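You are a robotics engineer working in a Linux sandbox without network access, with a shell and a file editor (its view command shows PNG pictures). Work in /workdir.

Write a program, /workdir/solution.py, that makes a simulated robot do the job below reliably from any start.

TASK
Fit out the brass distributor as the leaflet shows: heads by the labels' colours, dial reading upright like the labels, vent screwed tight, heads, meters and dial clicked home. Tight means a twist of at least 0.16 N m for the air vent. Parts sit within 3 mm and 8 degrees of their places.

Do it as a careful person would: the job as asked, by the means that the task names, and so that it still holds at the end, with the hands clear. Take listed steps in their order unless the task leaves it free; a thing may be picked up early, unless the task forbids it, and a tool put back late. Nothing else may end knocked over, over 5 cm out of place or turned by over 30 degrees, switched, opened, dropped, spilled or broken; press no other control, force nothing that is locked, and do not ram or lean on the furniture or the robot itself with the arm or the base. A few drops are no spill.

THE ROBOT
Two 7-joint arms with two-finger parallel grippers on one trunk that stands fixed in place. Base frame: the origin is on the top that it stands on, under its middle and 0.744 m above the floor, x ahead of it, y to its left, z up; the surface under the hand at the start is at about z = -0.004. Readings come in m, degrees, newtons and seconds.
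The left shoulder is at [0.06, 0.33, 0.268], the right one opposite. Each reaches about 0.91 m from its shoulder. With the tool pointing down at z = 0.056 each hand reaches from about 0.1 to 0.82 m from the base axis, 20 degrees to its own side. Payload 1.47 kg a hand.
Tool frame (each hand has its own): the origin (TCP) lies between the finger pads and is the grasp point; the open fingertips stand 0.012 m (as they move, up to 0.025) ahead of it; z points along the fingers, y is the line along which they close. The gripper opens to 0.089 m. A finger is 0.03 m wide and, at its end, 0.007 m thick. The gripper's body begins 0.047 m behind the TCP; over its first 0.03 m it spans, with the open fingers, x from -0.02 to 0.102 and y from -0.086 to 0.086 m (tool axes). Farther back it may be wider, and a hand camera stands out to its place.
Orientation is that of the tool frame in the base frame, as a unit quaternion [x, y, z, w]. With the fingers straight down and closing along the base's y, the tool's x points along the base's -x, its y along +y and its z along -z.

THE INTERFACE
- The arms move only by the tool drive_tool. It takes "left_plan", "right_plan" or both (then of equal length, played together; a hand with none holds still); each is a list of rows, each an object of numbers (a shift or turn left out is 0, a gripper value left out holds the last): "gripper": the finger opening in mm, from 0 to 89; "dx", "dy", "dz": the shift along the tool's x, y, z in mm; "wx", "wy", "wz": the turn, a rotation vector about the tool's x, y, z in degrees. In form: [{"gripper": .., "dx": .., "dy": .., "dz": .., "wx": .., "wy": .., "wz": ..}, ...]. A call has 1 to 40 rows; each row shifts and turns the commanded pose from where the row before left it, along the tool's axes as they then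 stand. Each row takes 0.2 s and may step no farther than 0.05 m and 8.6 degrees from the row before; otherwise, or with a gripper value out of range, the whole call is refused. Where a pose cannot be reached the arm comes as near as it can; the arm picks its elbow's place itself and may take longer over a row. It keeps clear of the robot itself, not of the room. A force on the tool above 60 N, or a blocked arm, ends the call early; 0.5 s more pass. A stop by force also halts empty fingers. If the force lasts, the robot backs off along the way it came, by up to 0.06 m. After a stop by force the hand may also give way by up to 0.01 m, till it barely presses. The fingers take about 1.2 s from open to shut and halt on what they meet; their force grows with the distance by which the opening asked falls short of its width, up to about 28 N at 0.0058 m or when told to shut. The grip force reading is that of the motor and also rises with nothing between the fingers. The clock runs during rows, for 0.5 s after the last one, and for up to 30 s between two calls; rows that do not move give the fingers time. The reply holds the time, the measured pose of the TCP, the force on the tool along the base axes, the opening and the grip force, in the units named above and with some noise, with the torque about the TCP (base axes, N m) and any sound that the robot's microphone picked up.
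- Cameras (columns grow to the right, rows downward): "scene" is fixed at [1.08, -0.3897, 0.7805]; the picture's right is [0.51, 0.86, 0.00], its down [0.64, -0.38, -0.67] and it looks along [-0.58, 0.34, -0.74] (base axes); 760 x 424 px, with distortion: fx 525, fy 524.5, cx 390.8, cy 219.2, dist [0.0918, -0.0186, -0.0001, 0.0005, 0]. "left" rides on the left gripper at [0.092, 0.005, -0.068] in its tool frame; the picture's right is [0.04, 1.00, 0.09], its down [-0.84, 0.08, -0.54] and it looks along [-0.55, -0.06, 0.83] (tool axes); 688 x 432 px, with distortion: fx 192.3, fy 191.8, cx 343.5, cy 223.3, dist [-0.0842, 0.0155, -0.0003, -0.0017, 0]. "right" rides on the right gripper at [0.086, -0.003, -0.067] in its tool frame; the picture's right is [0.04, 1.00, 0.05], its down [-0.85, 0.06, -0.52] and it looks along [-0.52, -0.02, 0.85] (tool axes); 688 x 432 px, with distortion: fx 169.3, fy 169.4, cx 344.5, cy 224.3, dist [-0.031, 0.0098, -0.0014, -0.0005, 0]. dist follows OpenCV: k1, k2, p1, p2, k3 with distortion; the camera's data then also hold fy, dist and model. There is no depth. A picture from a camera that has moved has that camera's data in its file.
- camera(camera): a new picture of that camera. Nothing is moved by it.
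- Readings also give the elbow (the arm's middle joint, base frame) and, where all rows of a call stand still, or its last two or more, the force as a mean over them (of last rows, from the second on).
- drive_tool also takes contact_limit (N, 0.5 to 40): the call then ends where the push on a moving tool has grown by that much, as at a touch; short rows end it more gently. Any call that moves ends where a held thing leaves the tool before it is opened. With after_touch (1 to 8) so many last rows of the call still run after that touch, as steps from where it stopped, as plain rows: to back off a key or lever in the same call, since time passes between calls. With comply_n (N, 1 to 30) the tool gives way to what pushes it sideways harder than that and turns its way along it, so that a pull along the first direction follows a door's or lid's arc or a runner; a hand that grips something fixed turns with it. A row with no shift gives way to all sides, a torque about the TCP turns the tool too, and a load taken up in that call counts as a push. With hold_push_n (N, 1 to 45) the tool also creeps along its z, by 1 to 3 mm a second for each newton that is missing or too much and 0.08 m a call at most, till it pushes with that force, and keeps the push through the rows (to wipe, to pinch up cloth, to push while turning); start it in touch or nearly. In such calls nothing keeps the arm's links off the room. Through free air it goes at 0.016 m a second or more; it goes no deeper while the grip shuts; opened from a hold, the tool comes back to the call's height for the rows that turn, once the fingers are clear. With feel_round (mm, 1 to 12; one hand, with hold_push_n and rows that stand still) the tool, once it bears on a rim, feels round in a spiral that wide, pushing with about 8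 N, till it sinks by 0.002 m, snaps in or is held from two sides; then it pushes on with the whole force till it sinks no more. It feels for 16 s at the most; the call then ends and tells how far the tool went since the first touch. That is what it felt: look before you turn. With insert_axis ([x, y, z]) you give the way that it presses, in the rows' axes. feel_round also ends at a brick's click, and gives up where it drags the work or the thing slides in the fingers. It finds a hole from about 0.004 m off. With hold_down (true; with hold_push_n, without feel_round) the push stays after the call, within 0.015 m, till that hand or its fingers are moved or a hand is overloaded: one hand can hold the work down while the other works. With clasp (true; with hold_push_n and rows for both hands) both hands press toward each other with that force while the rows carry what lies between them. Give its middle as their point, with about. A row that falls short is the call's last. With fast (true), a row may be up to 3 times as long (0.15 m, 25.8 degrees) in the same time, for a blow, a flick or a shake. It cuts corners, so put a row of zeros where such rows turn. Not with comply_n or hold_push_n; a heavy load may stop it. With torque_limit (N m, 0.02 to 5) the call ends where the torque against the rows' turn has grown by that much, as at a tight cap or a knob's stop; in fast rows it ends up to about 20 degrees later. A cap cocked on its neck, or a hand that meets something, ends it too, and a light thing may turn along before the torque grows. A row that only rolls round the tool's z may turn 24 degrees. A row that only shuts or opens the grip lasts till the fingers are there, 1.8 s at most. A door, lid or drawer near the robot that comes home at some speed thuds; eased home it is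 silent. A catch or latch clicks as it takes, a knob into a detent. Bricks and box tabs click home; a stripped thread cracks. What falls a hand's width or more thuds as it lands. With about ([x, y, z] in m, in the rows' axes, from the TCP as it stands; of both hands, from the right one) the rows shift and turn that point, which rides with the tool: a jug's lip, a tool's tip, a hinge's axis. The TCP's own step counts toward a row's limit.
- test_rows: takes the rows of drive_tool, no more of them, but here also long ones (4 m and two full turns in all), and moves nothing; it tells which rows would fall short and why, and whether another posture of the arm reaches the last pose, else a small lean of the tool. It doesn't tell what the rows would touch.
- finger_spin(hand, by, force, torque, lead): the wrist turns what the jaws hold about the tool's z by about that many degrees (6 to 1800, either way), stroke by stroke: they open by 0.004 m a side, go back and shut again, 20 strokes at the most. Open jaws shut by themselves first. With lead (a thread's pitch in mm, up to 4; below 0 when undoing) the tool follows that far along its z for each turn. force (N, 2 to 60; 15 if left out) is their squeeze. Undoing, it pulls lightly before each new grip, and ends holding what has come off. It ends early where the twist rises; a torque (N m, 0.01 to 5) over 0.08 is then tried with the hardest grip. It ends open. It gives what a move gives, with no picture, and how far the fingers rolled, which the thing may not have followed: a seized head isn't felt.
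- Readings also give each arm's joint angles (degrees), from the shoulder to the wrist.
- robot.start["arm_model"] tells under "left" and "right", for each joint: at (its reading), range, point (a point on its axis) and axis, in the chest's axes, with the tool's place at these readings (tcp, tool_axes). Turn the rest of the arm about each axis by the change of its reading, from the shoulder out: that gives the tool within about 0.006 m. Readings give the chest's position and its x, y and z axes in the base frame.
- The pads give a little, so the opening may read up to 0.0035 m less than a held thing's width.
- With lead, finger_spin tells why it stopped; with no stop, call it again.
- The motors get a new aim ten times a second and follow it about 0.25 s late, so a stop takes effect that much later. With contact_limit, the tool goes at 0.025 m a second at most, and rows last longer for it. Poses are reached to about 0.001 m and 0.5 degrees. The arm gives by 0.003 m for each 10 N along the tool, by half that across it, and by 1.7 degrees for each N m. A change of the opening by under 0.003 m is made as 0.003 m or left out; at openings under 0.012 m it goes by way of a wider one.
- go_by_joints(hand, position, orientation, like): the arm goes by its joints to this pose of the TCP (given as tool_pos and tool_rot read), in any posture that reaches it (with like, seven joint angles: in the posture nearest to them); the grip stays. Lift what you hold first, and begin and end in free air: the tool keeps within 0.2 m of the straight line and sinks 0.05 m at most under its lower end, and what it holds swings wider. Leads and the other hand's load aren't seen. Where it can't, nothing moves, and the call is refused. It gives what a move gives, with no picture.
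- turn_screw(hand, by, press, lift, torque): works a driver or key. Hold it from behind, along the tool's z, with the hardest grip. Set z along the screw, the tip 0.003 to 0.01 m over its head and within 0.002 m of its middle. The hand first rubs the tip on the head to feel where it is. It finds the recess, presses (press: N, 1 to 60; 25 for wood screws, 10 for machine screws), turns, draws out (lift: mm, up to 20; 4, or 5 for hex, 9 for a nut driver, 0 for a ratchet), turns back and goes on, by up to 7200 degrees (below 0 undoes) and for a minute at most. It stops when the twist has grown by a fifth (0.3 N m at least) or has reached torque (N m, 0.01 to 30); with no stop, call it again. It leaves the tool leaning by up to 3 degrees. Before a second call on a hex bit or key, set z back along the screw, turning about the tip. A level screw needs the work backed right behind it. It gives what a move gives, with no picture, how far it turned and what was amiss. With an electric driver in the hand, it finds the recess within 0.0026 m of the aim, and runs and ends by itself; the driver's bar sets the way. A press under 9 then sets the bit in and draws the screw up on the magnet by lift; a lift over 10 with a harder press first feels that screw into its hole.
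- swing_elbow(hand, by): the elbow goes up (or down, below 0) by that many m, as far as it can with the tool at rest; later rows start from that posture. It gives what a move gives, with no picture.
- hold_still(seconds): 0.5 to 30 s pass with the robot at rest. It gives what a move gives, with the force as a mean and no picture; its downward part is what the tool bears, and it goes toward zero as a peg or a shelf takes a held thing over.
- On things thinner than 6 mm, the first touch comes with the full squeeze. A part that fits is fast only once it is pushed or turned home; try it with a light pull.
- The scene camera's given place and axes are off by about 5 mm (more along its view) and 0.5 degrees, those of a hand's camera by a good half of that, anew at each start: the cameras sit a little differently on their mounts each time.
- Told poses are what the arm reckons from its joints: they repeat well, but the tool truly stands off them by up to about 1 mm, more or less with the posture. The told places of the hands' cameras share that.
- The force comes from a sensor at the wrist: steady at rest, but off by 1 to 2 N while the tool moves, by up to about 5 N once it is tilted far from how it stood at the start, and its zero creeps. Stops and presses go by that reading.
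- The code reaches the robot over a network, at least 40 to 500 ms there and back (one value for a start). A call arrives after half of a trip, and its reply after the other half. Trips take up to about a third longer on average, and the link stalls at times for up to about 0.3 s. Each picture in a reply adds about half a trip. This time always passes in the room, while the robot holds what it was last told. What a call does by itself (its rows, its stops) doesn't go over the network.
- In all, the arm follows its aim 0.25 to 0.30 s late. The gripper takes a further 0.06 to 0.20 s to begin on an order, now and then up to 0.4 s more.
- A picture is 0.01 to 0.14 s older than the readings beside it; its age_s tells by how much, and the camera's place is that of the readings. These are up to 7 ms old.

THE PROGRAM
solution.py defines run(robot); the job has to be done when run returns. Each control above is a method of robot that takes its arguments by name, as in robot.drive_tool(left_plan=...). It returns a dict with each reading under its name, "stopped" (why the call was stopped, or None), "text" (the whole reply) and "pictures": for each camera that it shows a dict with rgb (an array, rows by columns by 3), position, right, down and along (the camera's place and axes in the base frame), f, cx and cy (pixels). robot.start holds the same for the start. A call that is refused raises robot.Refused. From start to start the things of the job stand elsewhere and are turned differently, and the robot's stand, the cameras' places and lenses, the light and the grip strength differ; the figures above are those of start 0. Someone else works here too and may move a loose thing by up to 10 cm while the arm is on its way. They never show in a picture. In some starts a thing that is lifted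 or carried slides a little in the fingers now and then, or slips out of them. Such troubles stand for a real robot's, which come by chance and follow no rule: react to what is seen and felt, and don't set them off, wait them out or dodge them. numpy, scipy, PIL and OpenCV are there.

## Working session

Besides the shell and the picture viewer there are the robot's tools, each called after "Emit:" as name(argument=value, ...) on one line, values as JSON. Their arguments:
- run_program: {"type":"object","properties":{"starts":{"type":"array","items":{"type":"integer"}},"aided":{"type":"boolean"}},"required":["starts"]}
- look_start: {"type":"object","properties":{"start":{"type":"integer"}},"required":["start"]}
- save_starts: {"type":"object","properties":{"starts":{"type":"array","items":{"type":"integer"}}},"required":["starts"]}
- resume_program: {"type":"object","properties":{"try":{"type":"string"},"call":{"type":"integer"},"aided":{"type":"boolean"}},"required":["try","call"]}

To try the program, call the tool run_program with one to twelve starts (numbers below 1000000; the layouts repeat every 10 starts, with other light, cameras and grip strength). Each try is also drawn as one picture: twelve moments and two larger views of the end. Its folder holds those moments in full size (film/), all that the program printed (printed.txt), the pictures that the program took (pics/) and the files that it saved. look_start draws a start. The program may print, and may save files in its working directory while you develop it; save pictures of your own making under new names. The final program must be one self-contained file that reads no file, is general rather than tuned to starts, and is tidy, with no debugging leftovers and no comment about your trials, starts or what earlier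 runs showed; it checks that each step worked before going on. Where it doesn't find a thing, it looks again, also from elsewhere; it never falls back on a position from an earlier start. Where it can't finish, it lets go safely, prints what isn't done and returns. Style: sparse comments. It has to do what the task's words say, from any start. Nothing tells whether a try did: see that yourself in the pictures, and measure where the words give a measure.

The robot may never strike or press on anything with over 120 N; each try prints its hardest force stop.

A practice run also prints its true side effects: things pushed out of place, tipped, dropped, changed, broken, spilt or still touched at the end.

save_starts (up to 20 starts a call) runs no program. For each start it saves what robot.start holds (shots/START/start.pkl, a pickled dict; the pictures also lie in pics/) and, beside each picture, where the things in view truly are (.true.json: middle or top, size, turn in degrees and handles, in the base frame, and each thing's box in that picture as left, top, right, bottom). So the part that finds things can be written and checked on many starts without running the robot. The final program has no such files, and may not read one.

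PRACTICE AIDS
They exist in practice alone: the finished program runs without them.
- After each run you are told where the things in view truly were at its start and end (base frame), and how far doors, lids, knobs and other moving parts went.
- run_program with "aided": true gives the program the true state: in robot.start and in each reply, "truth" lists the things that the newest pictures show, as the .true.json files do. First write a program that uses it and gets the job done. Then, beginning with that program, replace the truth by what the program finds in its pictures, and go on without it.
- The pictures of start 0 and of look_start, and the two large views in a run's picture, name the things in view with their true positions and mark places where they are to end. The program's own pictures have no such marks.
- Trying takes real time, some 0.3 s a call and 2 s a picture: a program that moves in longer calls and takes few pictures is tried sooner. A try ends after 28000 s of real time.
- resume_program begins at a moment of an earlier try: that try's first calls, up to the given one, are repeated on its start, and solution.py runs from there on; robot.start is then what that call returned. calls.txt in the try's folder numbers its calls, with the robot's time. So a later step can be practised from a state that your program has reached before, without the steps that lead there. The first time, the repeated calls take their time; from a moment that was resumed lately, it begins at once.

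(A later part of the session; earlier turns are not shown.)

View /workdir/v/a.png

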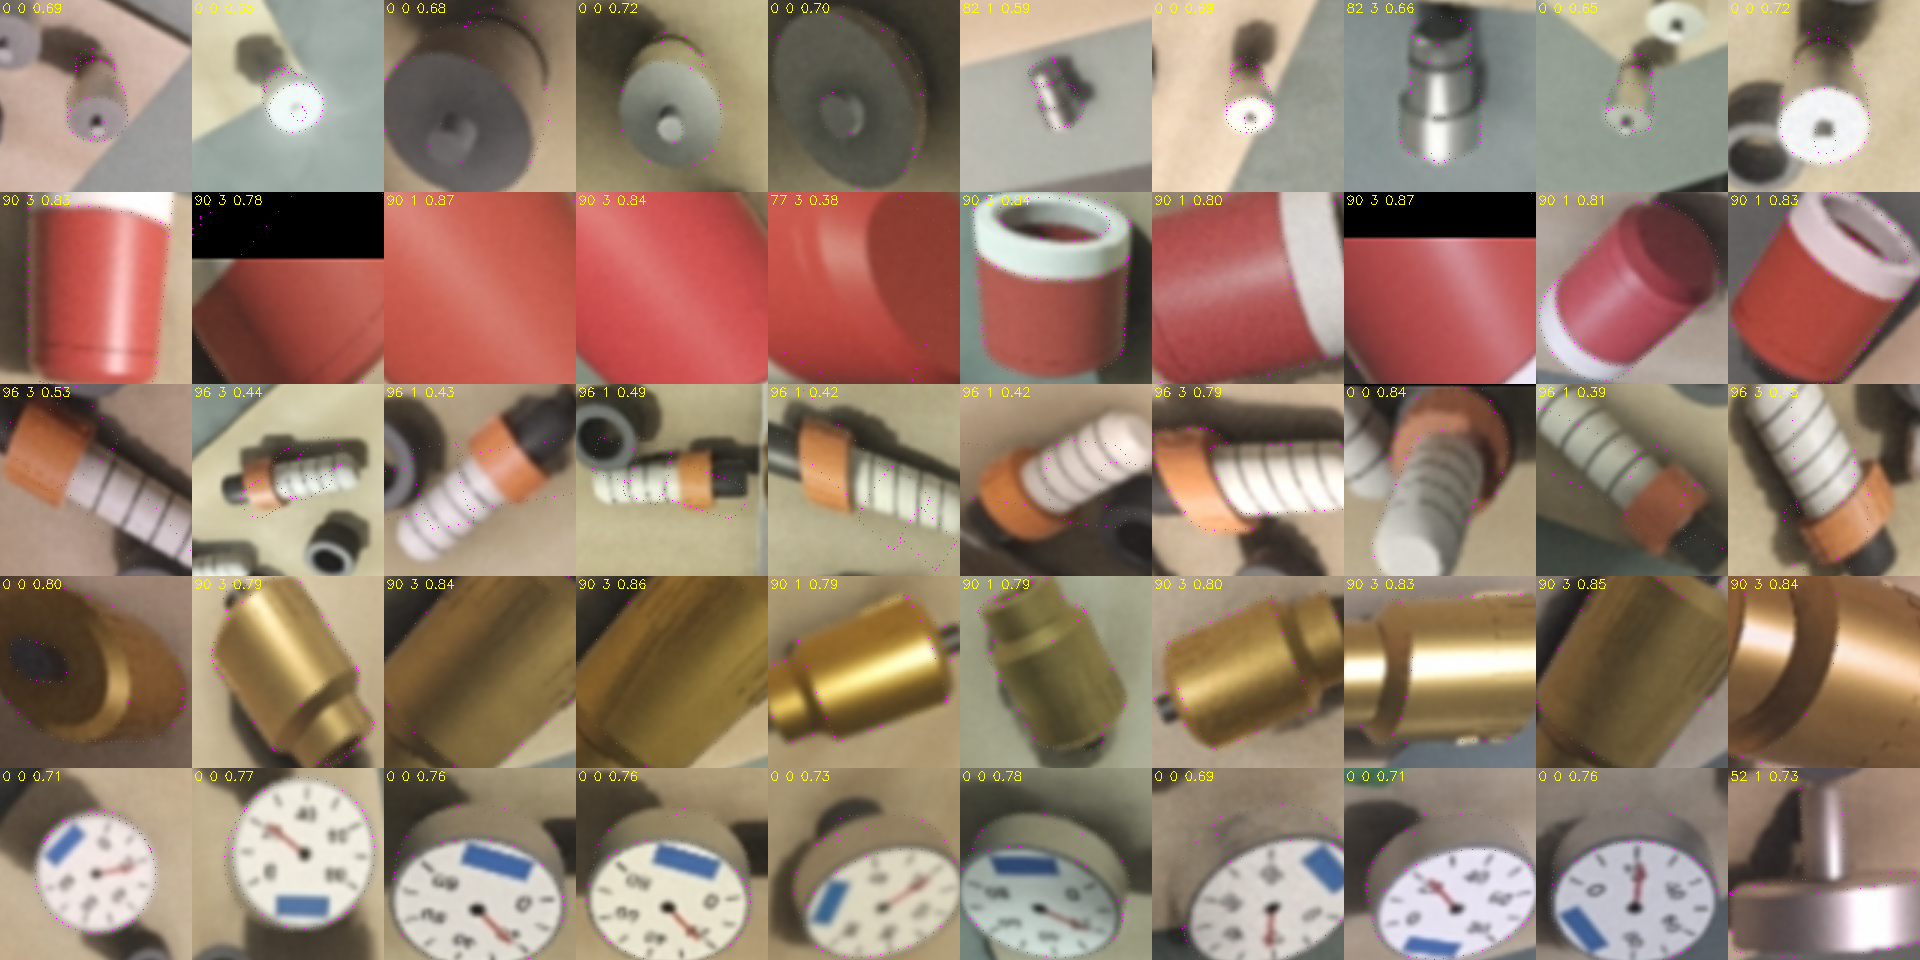

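```bash
cd /workdir && ls -la . src exp && wc -l src/*.py && cat mk.sh par.sh && cat src/a_basics.py src/b_shapes.py
```

```text
.:
total 100
drwxr-xr-x 10 agent agent  4096 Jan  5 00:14 .
drwxr-xr-x 22 root  root   4096 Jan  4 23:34 ..
drwxr-xr-x  2 agent agent  4096 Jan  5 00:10 __pycache__
drwxr-xr-x  2 agent agent  4096 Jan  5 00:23 exp
-rwxr-xr-x  1 agent agent   352 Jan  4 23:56 log.sh
-rwxr-xr-x  1 agent agent    99 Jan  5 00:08 mk.sh
-rw-r--r--  1 agent agent   477 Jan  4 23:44 mont.py
-rwxr-xr-x  1 agent agent   210 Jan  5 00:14 par.sh
drwxr-xr-x  2 agent agent  4096 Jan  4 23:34 pics
drwxr-xr-x 19 agent agent  4096 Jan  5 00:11 runs
drwxr-xr-x 21 agent agent  4096 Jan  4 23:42 shots
-rw-r--r--  1 agent agent 43322 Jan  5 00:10 solution.py
drwxr-xr-x  2 agent agent  4096 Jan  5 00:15 src
drwxr-xr-x  3 agent agent  4096 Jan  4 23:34 start0
drwxr-xr-x  2 agent agent  4096 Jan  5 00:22 v

exp:
total 416
drwxr-xr-x  2 agent agent   4096 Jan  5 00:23 .
drwxr-xr-x 10 agent agent   4096 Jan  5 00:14 ..
-rw-r--r--  1 agent agent   7470 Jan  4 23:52 base.py
-rw-r--r--  1 agent agent   2194 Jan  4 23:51 cal0.pkl
-rw-r--r--  1 agent agent   1583 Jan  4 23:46 e1.py
-rw-r--r--  1 agent agent   2598 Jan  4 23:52 e2.py
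-rw-r--r--  1 agent agent   2721 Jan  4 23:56 e3.py
-rw-r--r--  1 agent agent   1251 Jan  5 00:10 e4.py
-rw-r--r--  1 agent agent   6148 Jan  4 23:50 geo.py
-rw-r--r--  1 agent agent   1008 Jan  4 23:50 geo2.py
-rw-r--r--  1 agent agent   2392 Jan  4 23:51 geo3.py
-rw-r--r--  1 agent agent   1744 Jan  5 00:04 geo4.py
-rw-r--r--  1 agent agent   2960 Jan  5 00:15 lib.py
-rw-r--r--  1 agent agent    528 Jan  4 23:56 m2.py
-rw-r--r--  1 agent agent   1758 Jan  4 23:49 meas.py
-rw-r--r--  1 agent agent 328525 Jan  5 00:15 paint.pkl
-rw-r--r--  1 agent agent   1262 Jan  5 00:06 t1.py
-rw-r--r--  1 agent agent   1384 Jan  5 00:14 t2.py
-rw-r--r--  1 agent agent   1958 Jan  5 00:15 t3.py
-rw-r--r--  1 agent agent   1214 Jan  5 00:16 t4.py
-rw-r--r--  1 agent agent   1013 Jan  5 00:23 t5.py
-rw-r--r--  1 agent agent   2739 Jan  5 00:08 trace.py

src:
total 72
drwxr-xr-x  2 agent agent  4096 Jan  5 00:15 .
drwxr-xr-x 10 agent agent  4096 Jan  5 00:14 ..
-rw-r--r--  1 agent agent  1363 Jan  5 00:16 a_basics.py
-rw-r--r--  1 agent agent  7758 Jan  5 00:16 b_shapes.py
-rw-r--r--  1 agent agent  3547 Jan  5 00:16 c_things.py
-rw-r--r--  1 agent agent  2147 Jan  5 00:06 d_gripper.py
-rw-r--r--  1 agent agent 17655 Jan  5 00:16 e_vision.py
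-rw-r--r--  1 agent agent  6163 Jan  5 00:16 f_parts.py
-rw-r--r--  1 agent agent  3312 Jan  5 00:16 g_room.py
-rw-r--r--  1 agent agent 11910 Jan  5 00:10 h_arm.py
   62 src/a_basics.py
  165 src/b_shapes.py
   59 src/c_things.py
   39 src/d_gripper.py
  308 src/e_vision.py
  110 src/f_parts.py
   66 src/g_room.py
  234 src/h_arm.py
 1043 total
#!/bin/bash
cat src/[a-h]*.py exp/trace.py "$1" > solution.py && python3 -m py_compile solution.py
#!/bin/bash
export OMP_NUM_THREADS=1 OPENBLAS_NUM_THREADS=1; S=$1; shift; R=("$@"); H=$(( (${#R[@]}+1)/2 ))
python3 -W ignore $S ${R[@]:$H} > /tmp/o1 2>&1 & python3 -W ignore $S ${R[@]:0:$H}; wait; cat /tmp/o1
"""Fits out the brass distributor: vent, flow meters, valve inserts, valve heads, dial."""
import copy
import functools
import itertools

import cv2
import numpy as np
from scipy.spatial.transform import Rotation

MM = 0.001
EX, EY, UP = np.eye(3)
HANDS = ("left", "right")
COLOURS = ("red", "green", "blue")


def norm(v):
    return np.sqrt(np.einsum("...i,...i->...", v, v))


def unit(v):
    v = np.asarray(v, float)
    return v / (norm(v)[..., None] + 1e-12)


def rotation(vector):
    return Rotation.from_rotvec(vector).as_matrix()


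def rotvec(matrix):
    return Rotation.from_matrix(matrix).as_rotvec()


def turn(axis, degrees):
    return rotation(unit(axis) * np.radians(degrees))


def angle_between(a, b):
    return np.degrees(np.arctan2(norm(np.cross(a, b)), np.dot(a, b)))


def swing(a, b):
    """The smallest rotation that takes direction a to direction b."""
    axis = np.cross(a, b)
    if norm(axis) < 1e-8:
        axis = np.cross(a, EX if abs(a[0]) < 0.9 else EY)
    return turn(axis, angle_between(a, b))


def heading(v):
    return np.degrees(np.arctan2(v[1], v[0]))


def wrap(degrees):
    return (degrees + 180) % 360 - 180


def ramp(x, zero, one):
    return np.clip((x - zero) / (one - zero), 0, 1)


def grid(xs, ys, zs=(0.0,)):
    return np.stack(np.meshgrid(xs, ys, zs, indexing="ij"), -1).reshape(-1, 3).astype(float)
# ---------------------------------------------------------------- shapes (in mm)

class Box:
    def __init__(self, x, y, z, spacing=8):
        low, high = np.array([x, y, z], float).T
        self.middle, self.half = (low + high) / 2, (high - low) / 2
        points, tangents = [], []
        for k in range(3):
            count = int(2 * self.half[k] / spacing)
            spans = [(high[j],) if self.half[j] < 2 else (low[j], high[j]) for j in range(3)]
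            spans[k] = np.linspace(low[k], high[k], count + 2)[1:-1]
            points.append(grid(*spans))
            tangents.append(np.tile(np.eye(3)[k], (len(points[-1]), 1)))
        self.points, self.tangents = np.vstack(points), np.vstack(tangents)

    def distance(self, x, far):
        d = np.abs(x - self.middle) - self.half
        return np.minimum(norm(np.maximum(d, 0)) + np.minimum(d.max(-1), 0), far)

    def edges(self, eye):
        return self.points, self.tangents, np.ones(len(self.points), bool)


class Lathe:
    """A turned shape. Profile rows: height, radius, whether a line shows there, paint up to the next row."""

    def __init__(self, profile, at=(0, 0), spacing=2.5):
        self.z, self.r, self.lined = np.array([row[:3] for row in profile], float).T
        self.offset = np.array([*at, 0.0])
        self.length, self.radius = self.z.max(), self.r.max()
        self.middle = self.offset + UP * (self.z[0] + self.length) / 2
        self.half = np.array([self.radius, self.radius, (self.length - self.z[0]) / 2])
        dz, dr = np.diff(self.z), np.diff(self.r)
        size = np.hypot(dz, dr)
        self.nr, self.nz = dz / size, -dr / size
        rings = [(i, a) for i in range(1, len(self.z) - 1)
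                 for a in np.linspace(0, 2 * np.pi, max(8, round(6.3 * self.r[i] / spacing)), endpoint=False)]
        self.ring = np.array([i for i, _ in rings])
        self.ring_out = np.array([(np.cos(a), np.sin(a), 0) for _, a in rings])
        sides = [(i, t) for i in range(len(dz)) if dz[i] > 2
                 for t in np.linspace(0, 1, 2 * max(1, round(size[i] / spacing)) + 1)[1::2]]
        self.side = np.array([i for i, _ in sides])
        along = np.array([t for _, t in sides])
        self.side_z = self.z[self.side] + along * dz[self.side]
        self.side_r = self.r[self.side] + along * dr[self.side]
        self.drums = [(self.z[i], self.z[i + 1], (self.r[i] + self.r[i + 1]) / 2) for i in np.flatnonzero(dz > 0)]
        self.dabs = [(row[3], self.z[i] + t * dz[i], self.r[i] + t * dr[i], self.nr[i], self.nz[i])
                     for i, row in enumerate(profile[:-1]) if row[3]
                     for t in np.linspace(0, 1, 2 * max(1, round(size[i] / 6)) + 1)[1::2]]

    def radius_at(self, z):
        return np.interp(z, self.z[1:-1], self.r[1:-1])

    def distance(self, x, far):
        x = x - self.offset
        r, z = np.hypot(x[..., 0], x[..., 1]), x[..., 2]
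        best = far
        for low, high, radius in self.drums:
            a, b = r - radius, np.maximum(low - z, z - high)
            inside = np.maximum(a, np.maximum(self.z[0] - z, z - self.length))
            best = np.minimum(best, np.where((a < 0) & (b <= 0), inside, np.hypot(np.maximum(a, 0), np.maximum(b, 0))))
        return best

    def edges(self, eye):
        eye = eye - self.offset
        i, out = self.ring, self.ring_out
        ring = out * self.r[i, None] + UP * self.z[i, None]
        ray = eye - ring
        outward = np.sum(ray * out, 1)
        below, above = (self.nr[k] * outward + self.nz[k] * ray[:, 2] > 0 for k in (i - 1, i))
        points, tangents = [ring], [out[:, [1, 0, 2]] * (-1, 1, 0)]
        shown = [(below != above) | (below & (self.lined[i] > 0))]
        nr, nz = self.nr[self.side], self.nz[self.side]
        cosine = (self.side_r - nz / nr * (eye[2] - self.side_z)) / (np.hypot(*eye[:2]) + 1e-9)
        for sign in (-1, 1):
            a = np.arctan2(eye[1], eye[0]) + sign * np.arccos(np.clip(cosine, -1, 1))
            out = np.stack([np.cos(a), np.sin(a), 0 * a], 1)
            points.append(out * self.side_r[:, None] + UP * self.side_z[:, None])
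            tangents.append(UP * nr[:, None] - out * nz[:, None])
            shown.append(np.abs(cosine) < 0.9)
        return np.vstack(points) + self.offset, np.vstack(tangents), np.concatenate(shown)


class Union:
    def __init__(self, *members):
        self.members = members
        low, high = np.min([m.middle - m.half for m in members], 0), np.max([m.middle + m.half for m in members], 0)
        self.middle, self.half = (low + high) / 2, (high - low) / 2

    def distance(self, x, far):
        return functools.reduce(np.minimum, (near_distance(m, x, far) for m in self.members))

    def relief(self):
        cells = grid(*(np.arange(-half - 2, half + 3) + middle for middle, half in zip(self.middle[:2], self.half[:2])))
        heights = np.full(len(cells), -100, np.float32)
        for member in self.members:
            top = member.middle[2] + member.half[2]
            under = near_distance(member, cells + (top - 0.1) * UP, 1) < 0
            heights[under] = np.maximum(heights[under], top)
        return cells[0, :2], heights.reshape(len(np.unique(cells[:, 0])), -1).T.copy()

    def height(self, x):
        corner, heights = self.relief
        return sample(heights, x[..., :2] - corner, cv2.INTER_NEAREST)

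    def edges(self, eye):
        return [np.concatenate(column) for column in zip(*(m.edges(eye) for m in self.members))]


def near_distance(shape, x, far):
    """The signed distance of points from a shape, worked out only up to far."""
    result = np.full(len(x), float(far))
    near = np.flatnonzero(np.abs(x[:, 0] - shape.middle[0]) < shape.half[0] + far)
    for k in (2, 1):
        near = near[np.abs(x[near, k] - shape.middle[k]) < shape.half[k] + far]
    if len(near):
        result[near] = shape.distance(x[near], far)
    return result


def tube(at, low, high, outer, inner):
    bore = [(high, inner, 1, None)] if inner else []
    return Lathe([(low, 0, 0, None), (low, outer, 1, None), (high, outer, 1, None), *bore, (high, 0, 0)], at, 3.5)


class Body:
    """A shape at a place: position and axes in the base frame, and its size against the nominal one."""

    def __init__(self, shape, p, R, size=1.0):
        self.shape, self.p, self.R, self.size = shape, np.array(p, float), R, size

    def local(self, points):
        return (points - self.p) @ self.R / (self.size * MM)

    def world(self, points):
        return np.asarray(points, float) * (self.size * MM) @ self.R.T + self.p

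    def nudge(self, motion, pivot):
        spin = rotation(motion[3:])
        self.p, self.R = pivot + motion[:3] + spin @ (self.p - pivot), spin @ self.R

    def at(self, p, R):
        twin = copy.copy(self)
        twin.p, twin.R = np.array(p, float), R
        return twin

    def distance(self, points, far=0.1):
        scale = self.size * MM
        return near_distance(self.shape, self.local(points.reshape(-1, 3)), far / scale).reshape(points.shape[:-1]) * scale

    def hides(self, points, eye):
        steps = np.array([1.5, 3, 5, 8, 12, 17, 23, 30, 40, 52, 66, 85, 110]) * MM
        probes = points[:, None] + unit(eye - points)[:, None] * steps[:, None]
        return self.distance(probes, 0).min(1) < -0.3 * MM

    def outline(self, eye, others=(), shows=None):
        points, tangents, keep = self.shape.edges(self.local(eye))
        points, tangents = self.world(points), tangents @ self.R.T
        if shows:
            keep = keep & shows(points)
        keep = np.flatnonzero(keep)
        for body in (self, *others):
            keep = keep[~body.hides(points[keep], eye)]
        return points[keep], tangents[keep]
```

```bash
cd /workdir && cat src/c_things.py src/d_gripper.py src/g_room.py
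```

```text
# ---------------------------------------------------------------- the things of the job (in mm)

class Kind:
    """A sort of part.

    grips: stretches of its axis to hold it by, the best first; depth: how far it goes into or over its seat;
    rests: the tilts at which it stays on a flat top; badge: a paint that gives it away, and where on its axis.
    """

    def __init__(self, name, profile, grips, depth, rests, badge):
        self.name, self.shape, self.grips, self.depth, self.rests, self.badge = name, Lathe(profile), grips, depth, rests, badge


VENT = Kind("air vent", [
    (0, 0, 0, None), (0, 5.6, 1, "brass"), (0, 11, 1, "brass"), (8.7, 11, 0, "brass"), (12.8, 15, 1, "brass"),
    (41, 15, 1, "brass"), (44.2, 12, 0, "brass"), (44.2, 3.5, 1, "black"), (51, 3.5, 0, "black"), (51, 0, 0)],
    grips=[(13, 41)], depth=3.2, rests=(0, 90), badge=("brass", 26))
METER = Kind("flow meter", [
    (0, 0, 0, "black"), (0, 6, 0, "black"), (12.9, 6, 1, "orange"), (12.9, 10.35, 0, "orange"),
    (24, 10.35, 0, "orange"), (24, 7, 1, "white"), (54, 7, 0, "white"), (57, 4.7, 0, "white"), (57, 0, 0)],
    grips=[(25, 54), (13, 23.9), (0.5, 12)], depth=12.9, rests=(0, 96), badge=("orange", 18.5))
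INSERT = Kind("valve insert", [
    (0, 0, 0, "steel"), (0, 7.1, 1, None), (5, 7.1, 1, "black"), (7, 7.1, 1, None), (18, 7.1, 0, None),
    (18, 9.85, 1, None), (30, 9.85, 1, "steel"), (30, 2.2, 0, None), (36, 2.2, 0, None), (36, 0, 0)],
    grips=[(18.1, 29.9), (0.5, 17)], depth=18.3, rests=(0, 82), badge=("busy", 18))
HEADS = {colour: Kind(colour + " valve head", [
    (0, 0, 0, None), (0, 12.8, 1, "white"), (0, 17.9, 0, "white"), (9.3, 17.9, 1, colour),
    (42.6, 17.9, 0, colour), (46, 15, 0, colour), (46, 0, 0)],
    grips=[(1, 42.5)], depth=18.5, rests=(0, 90, 180), badge=(colour, 26)) for colour in COLOURS}
DIAL = Kind("temperature dial", [
    (0, 0, 0, None), (0, 4, 0, None), (20, 4, 0, None), (20, 19.5, 1, None), (32, 19.5, 1, "white"), (32, 0, 0)],
    grips=[(20.1, 31.9)], depth=20, rests=(0, 52, 90, 180), badge=("busy", 26))
KINDS = (*HEADS.values(), METER, VENT, DIAL, INSERT)

COLUMNS, LAST_COLUMN, FRONT, BACK = (-93.7, -32.6, 28.5), 93.8, -31.3, 48.5
PLATE_TOP, BAR_TOP = 6.3, 42.8
VALVE_SEATS = [(x, FRONT, 61.3) for x in COLUMNS]
METER_SEATS = [(x, BACK, 57) for x in COLUMNS]
DIAL_SEAT, VENT_SEAT = (LAST_COLUMN, FRONT, 63.5), (LAST_COLUMN, BACK, 51)
DISTRIBUTOR = Union(
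    Box((-136, 136), (-76, 76), (3, PLATE_TOP)),
    *[Box((-120.3, 120.3), (y - 18.1, y + 18.1), (17.7, BAR_TOP)) for y in (FRONT, BACK)],
    *[Box((-137, -120), (y - 10, y + 10), (20, 41), spacing=99) for y in (FRONT, BACK)],
    *[Box((x - 22.3, x + 22.3), (-73.6, -54.8), (PLATE_TOP, PLATE_TOP)) for x in COLUMNS],
    *[tube(seat[:2], BAR_TOP, seat[2], 12.4, 7.85) for seat in VALVE_SEATS],
    *[tube(seat[:2], BAR_TOP, seat[2], 11, 7) for seat in METER_SEATS],
    tube(DIAL_SEAT[:2], BAR_TOP, DIAL_SEAT[2], 9, 4.8),
    tube(VENT_SEAT[:2], BAR_TOP, VENT_SEAT[2], 4.4, 0))

BOARD_HALF, BOARD_THICK = np.array([365.0, 120.0]), 8.5
HOLDERS = [*[((-311 + 61.5 * i, -51.7), 11, 12.6, 8.2) for i in range(3)],
           *[((-311 + 61.5 * i, 51), 13, 11.5, 7.5) for i in range(3)],
           ((290, 56), 20.5, 9.6, 5.3)]
BOARD = Union(Box((-365, 365), (-120, 120), (-BOARD_THICK, 0), spacing=14),
              *[tube(at, 0, height, outer, inner) for at, height, outer, inner in HOLDERS])

LEAFLET = Box((-210, 210), (0, 297), (-1, 0), spacing=14)
LEAFLET_STAND = Box((-212, 212), (-6, 300), (-60, 2))
LEAFLET_LEAN = turn(EX, 60)
# ---------------------------------------------------------------- the robot's own shape

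def finger_reach(gap):
    """How far the fingertips stand ahead of the TCP at this opening, both in mm."""
    return np.sqrt(55 ** 2 - (gap / 2 - 9) ** 2) - 30


def prism(x_range, corners, spacing):
    """Points on the sides of a polygon in the tool's y and z, drawn out along its x."""
    corners = np.array(corners, float)
    rim = np.vstack([np.linspace(a, b, int(norm(b - a) / spacing) + 1, endpoint=False)
                     for a, b in zip(corners, np.roll(corners, -1, 0))])
    xs = np.linspace(*x_range, int(np.ptp(x_range) / spacing) + 2)
    return np.vstack([np.column_stack([np.full(len(rim), x), rim]) for x in xs]) * MM


@functools.lru_cache(None)
def gripper_pieces(gap):
    """Convex pieces in the tool frame, each with the distance that it is to keep from things."""
    y, tip, wide = gap / 2, finger_reach(gap), 49 + 0.43 * gap
    finger = [
        (prism((-15.5, 15.5), [(y, tip), (y + 7, tip), (y + 7, tip - 39), (y, tip - 39)], 6.5), 0),
        (prism((-9, 9), [(y + 12, tip - 10), (y + 13, tip - 36)], 9.5), 0),
        (prism((-14, 14), [(y + 3, tip - 46), (y + 18, tip - 42), (y + 20, tip - 56), (16, -66)], 16), 1),
        (prism((-8, 8), [(y + 18, tip - 42), (y + 33, tip - 57), (wide, tip - 70), (wide, tip - 92)], 17), 3)]
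    pieces = [(points * (1, side, 1), margin) for side in (-1, 1) for points, margin in finger]
    return pieces + [
        (prism((-25, 25), [(-48, -47), (48, -47), (52, -75), (-52, -75)], 18), 6),
        (prism((-57, -28), [(-18, -82), (18, -82), (18, -125), (-18, -125)], 30), 8),
        (prism((73, 115), [(-23, -62), (23, -62), (23, -102), (-23, -102)], 22), 8)]


@functools.lru_cache(None)
def gripper_cloud(gap):
    pieces = gripper_pieces(gap)
    balls = np.array([(0, 20, -95, 42), (0, -20, -95, 42), (0, 0, -130, 52), (0, 0, -170, 52), (58, 0, -115, 32)]) * MM
    points = np.vstack([points for points, _ in pieces] + [balls[:, :3]])
    margins = np.concatenate([np.full(len(points), margin * MM) for points, margin in pieces] + [balls[:, 3]])
    return points, margins
# ---------------------------------------------------------------- what is known of the room

class Room:
    def __init__(self):
        self.distributor = self.board = self.leaflet = None
        self.parts = []
        self.posts = [Body(tube((0, 0), 0, 900, 35, 0), (0, 0, 0), np.eye(3))]

    @property
    def table(self):
        return self.board.world((0, 0, -BOARD_THICK))[2]

    def ground(self, points):
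        """The height of what a thing would lie on at these places."""
        heights = self.table
        for body in (self.board, self.distributor):
            local = body.local(points)
            heights = np.maximum(heights, points[..., 2] + (body.shape.height(local) - local[..., 2]) * body.size * MM)
        return heights

    def balance(self, view):
        """Notes the colour that the board has in this picture, and tells whether it shows enough of it."""
        points = self.board.world(grid(np.linspace(-350, 350, 36), np.linspace(-105, 105, 11)))
        colours = sample(view.rgb, view.project(points[self.seen(points, view, *self.parts)]))
        if len(colours) >= 12:
            view.wood = np.median(colours[colours.sum(1) >= np.median(colours.sum(1))], 0)
        return len(colours) >= 12

    def seen(self, points, view, *without):
        eye, local = self.leaflet.local(view.eye), self.leaflet.local(points)
        share = eye[2] / (eye[2] - local[:, 2] + 1e-9)
        crossing = eye + (local - eye) * share[:, None]
        shown = view.shows(points) & ~((0 < share) & (share < 1) & (LEAFLET.distance(crossing, 20) < 10))
        for body in self.solids(self.board, *without):
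            shown[shown] = ~body.hides(points[shown], view.eye)
        return shown

    def solids(self, *without):
        bodies = [self.distributor, self.board, *self.parts]
        return [body for body in bodies if not any(body is other for other in without)]

    def distance(self, points, *without, far=0.03):
        stand = Body(LEAFLET_STAND, self.leaflet.p, self.leaflet.R)
        result = np.minimum(points[..., 2] - self.table, far)
        for body in (stand, *self.posts):
            result = np.minimum(result, body.distance(points, far + 0.008) - 0.008)
        for body in self.solids(*without):
            result = np.minimum(result, body.distance(points, far))
        return result

    def gripper_room(self, ps, Rs, gap, *without, far=0.02):
        """For each tool pose, how much room the gripper has to spare."""
        points, margins = gripper_cloud(round(gap))
        result = np.full(len(ps), far)
        for group in (margins < 0.02, margins >= 0.02):
            placed = points[group] @ np.swapaxes(Rs, -1, -2) + ps[:, None]
            spare = self.distance(placed, *without, far=far + margins[group].max()) - margins[group]
            result = np.minimum(result, spare.min(1))
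        return result

    def part_room(self, part, feet, axes, far=0.02):
        """For each pose of the part, how far it stays from everything else."""
        heights = np.linspace(0, part.shape.length, 7)
        radii = part.shape.radius_at(heights) * part.size * MM
        placed = feet[:, None] + axes[:, None] * (heights * part.size * MM)[:, None]
        return np.minimum((self.distance(placed, part, far=far + radii.max()) - radii).min(1), far)
```

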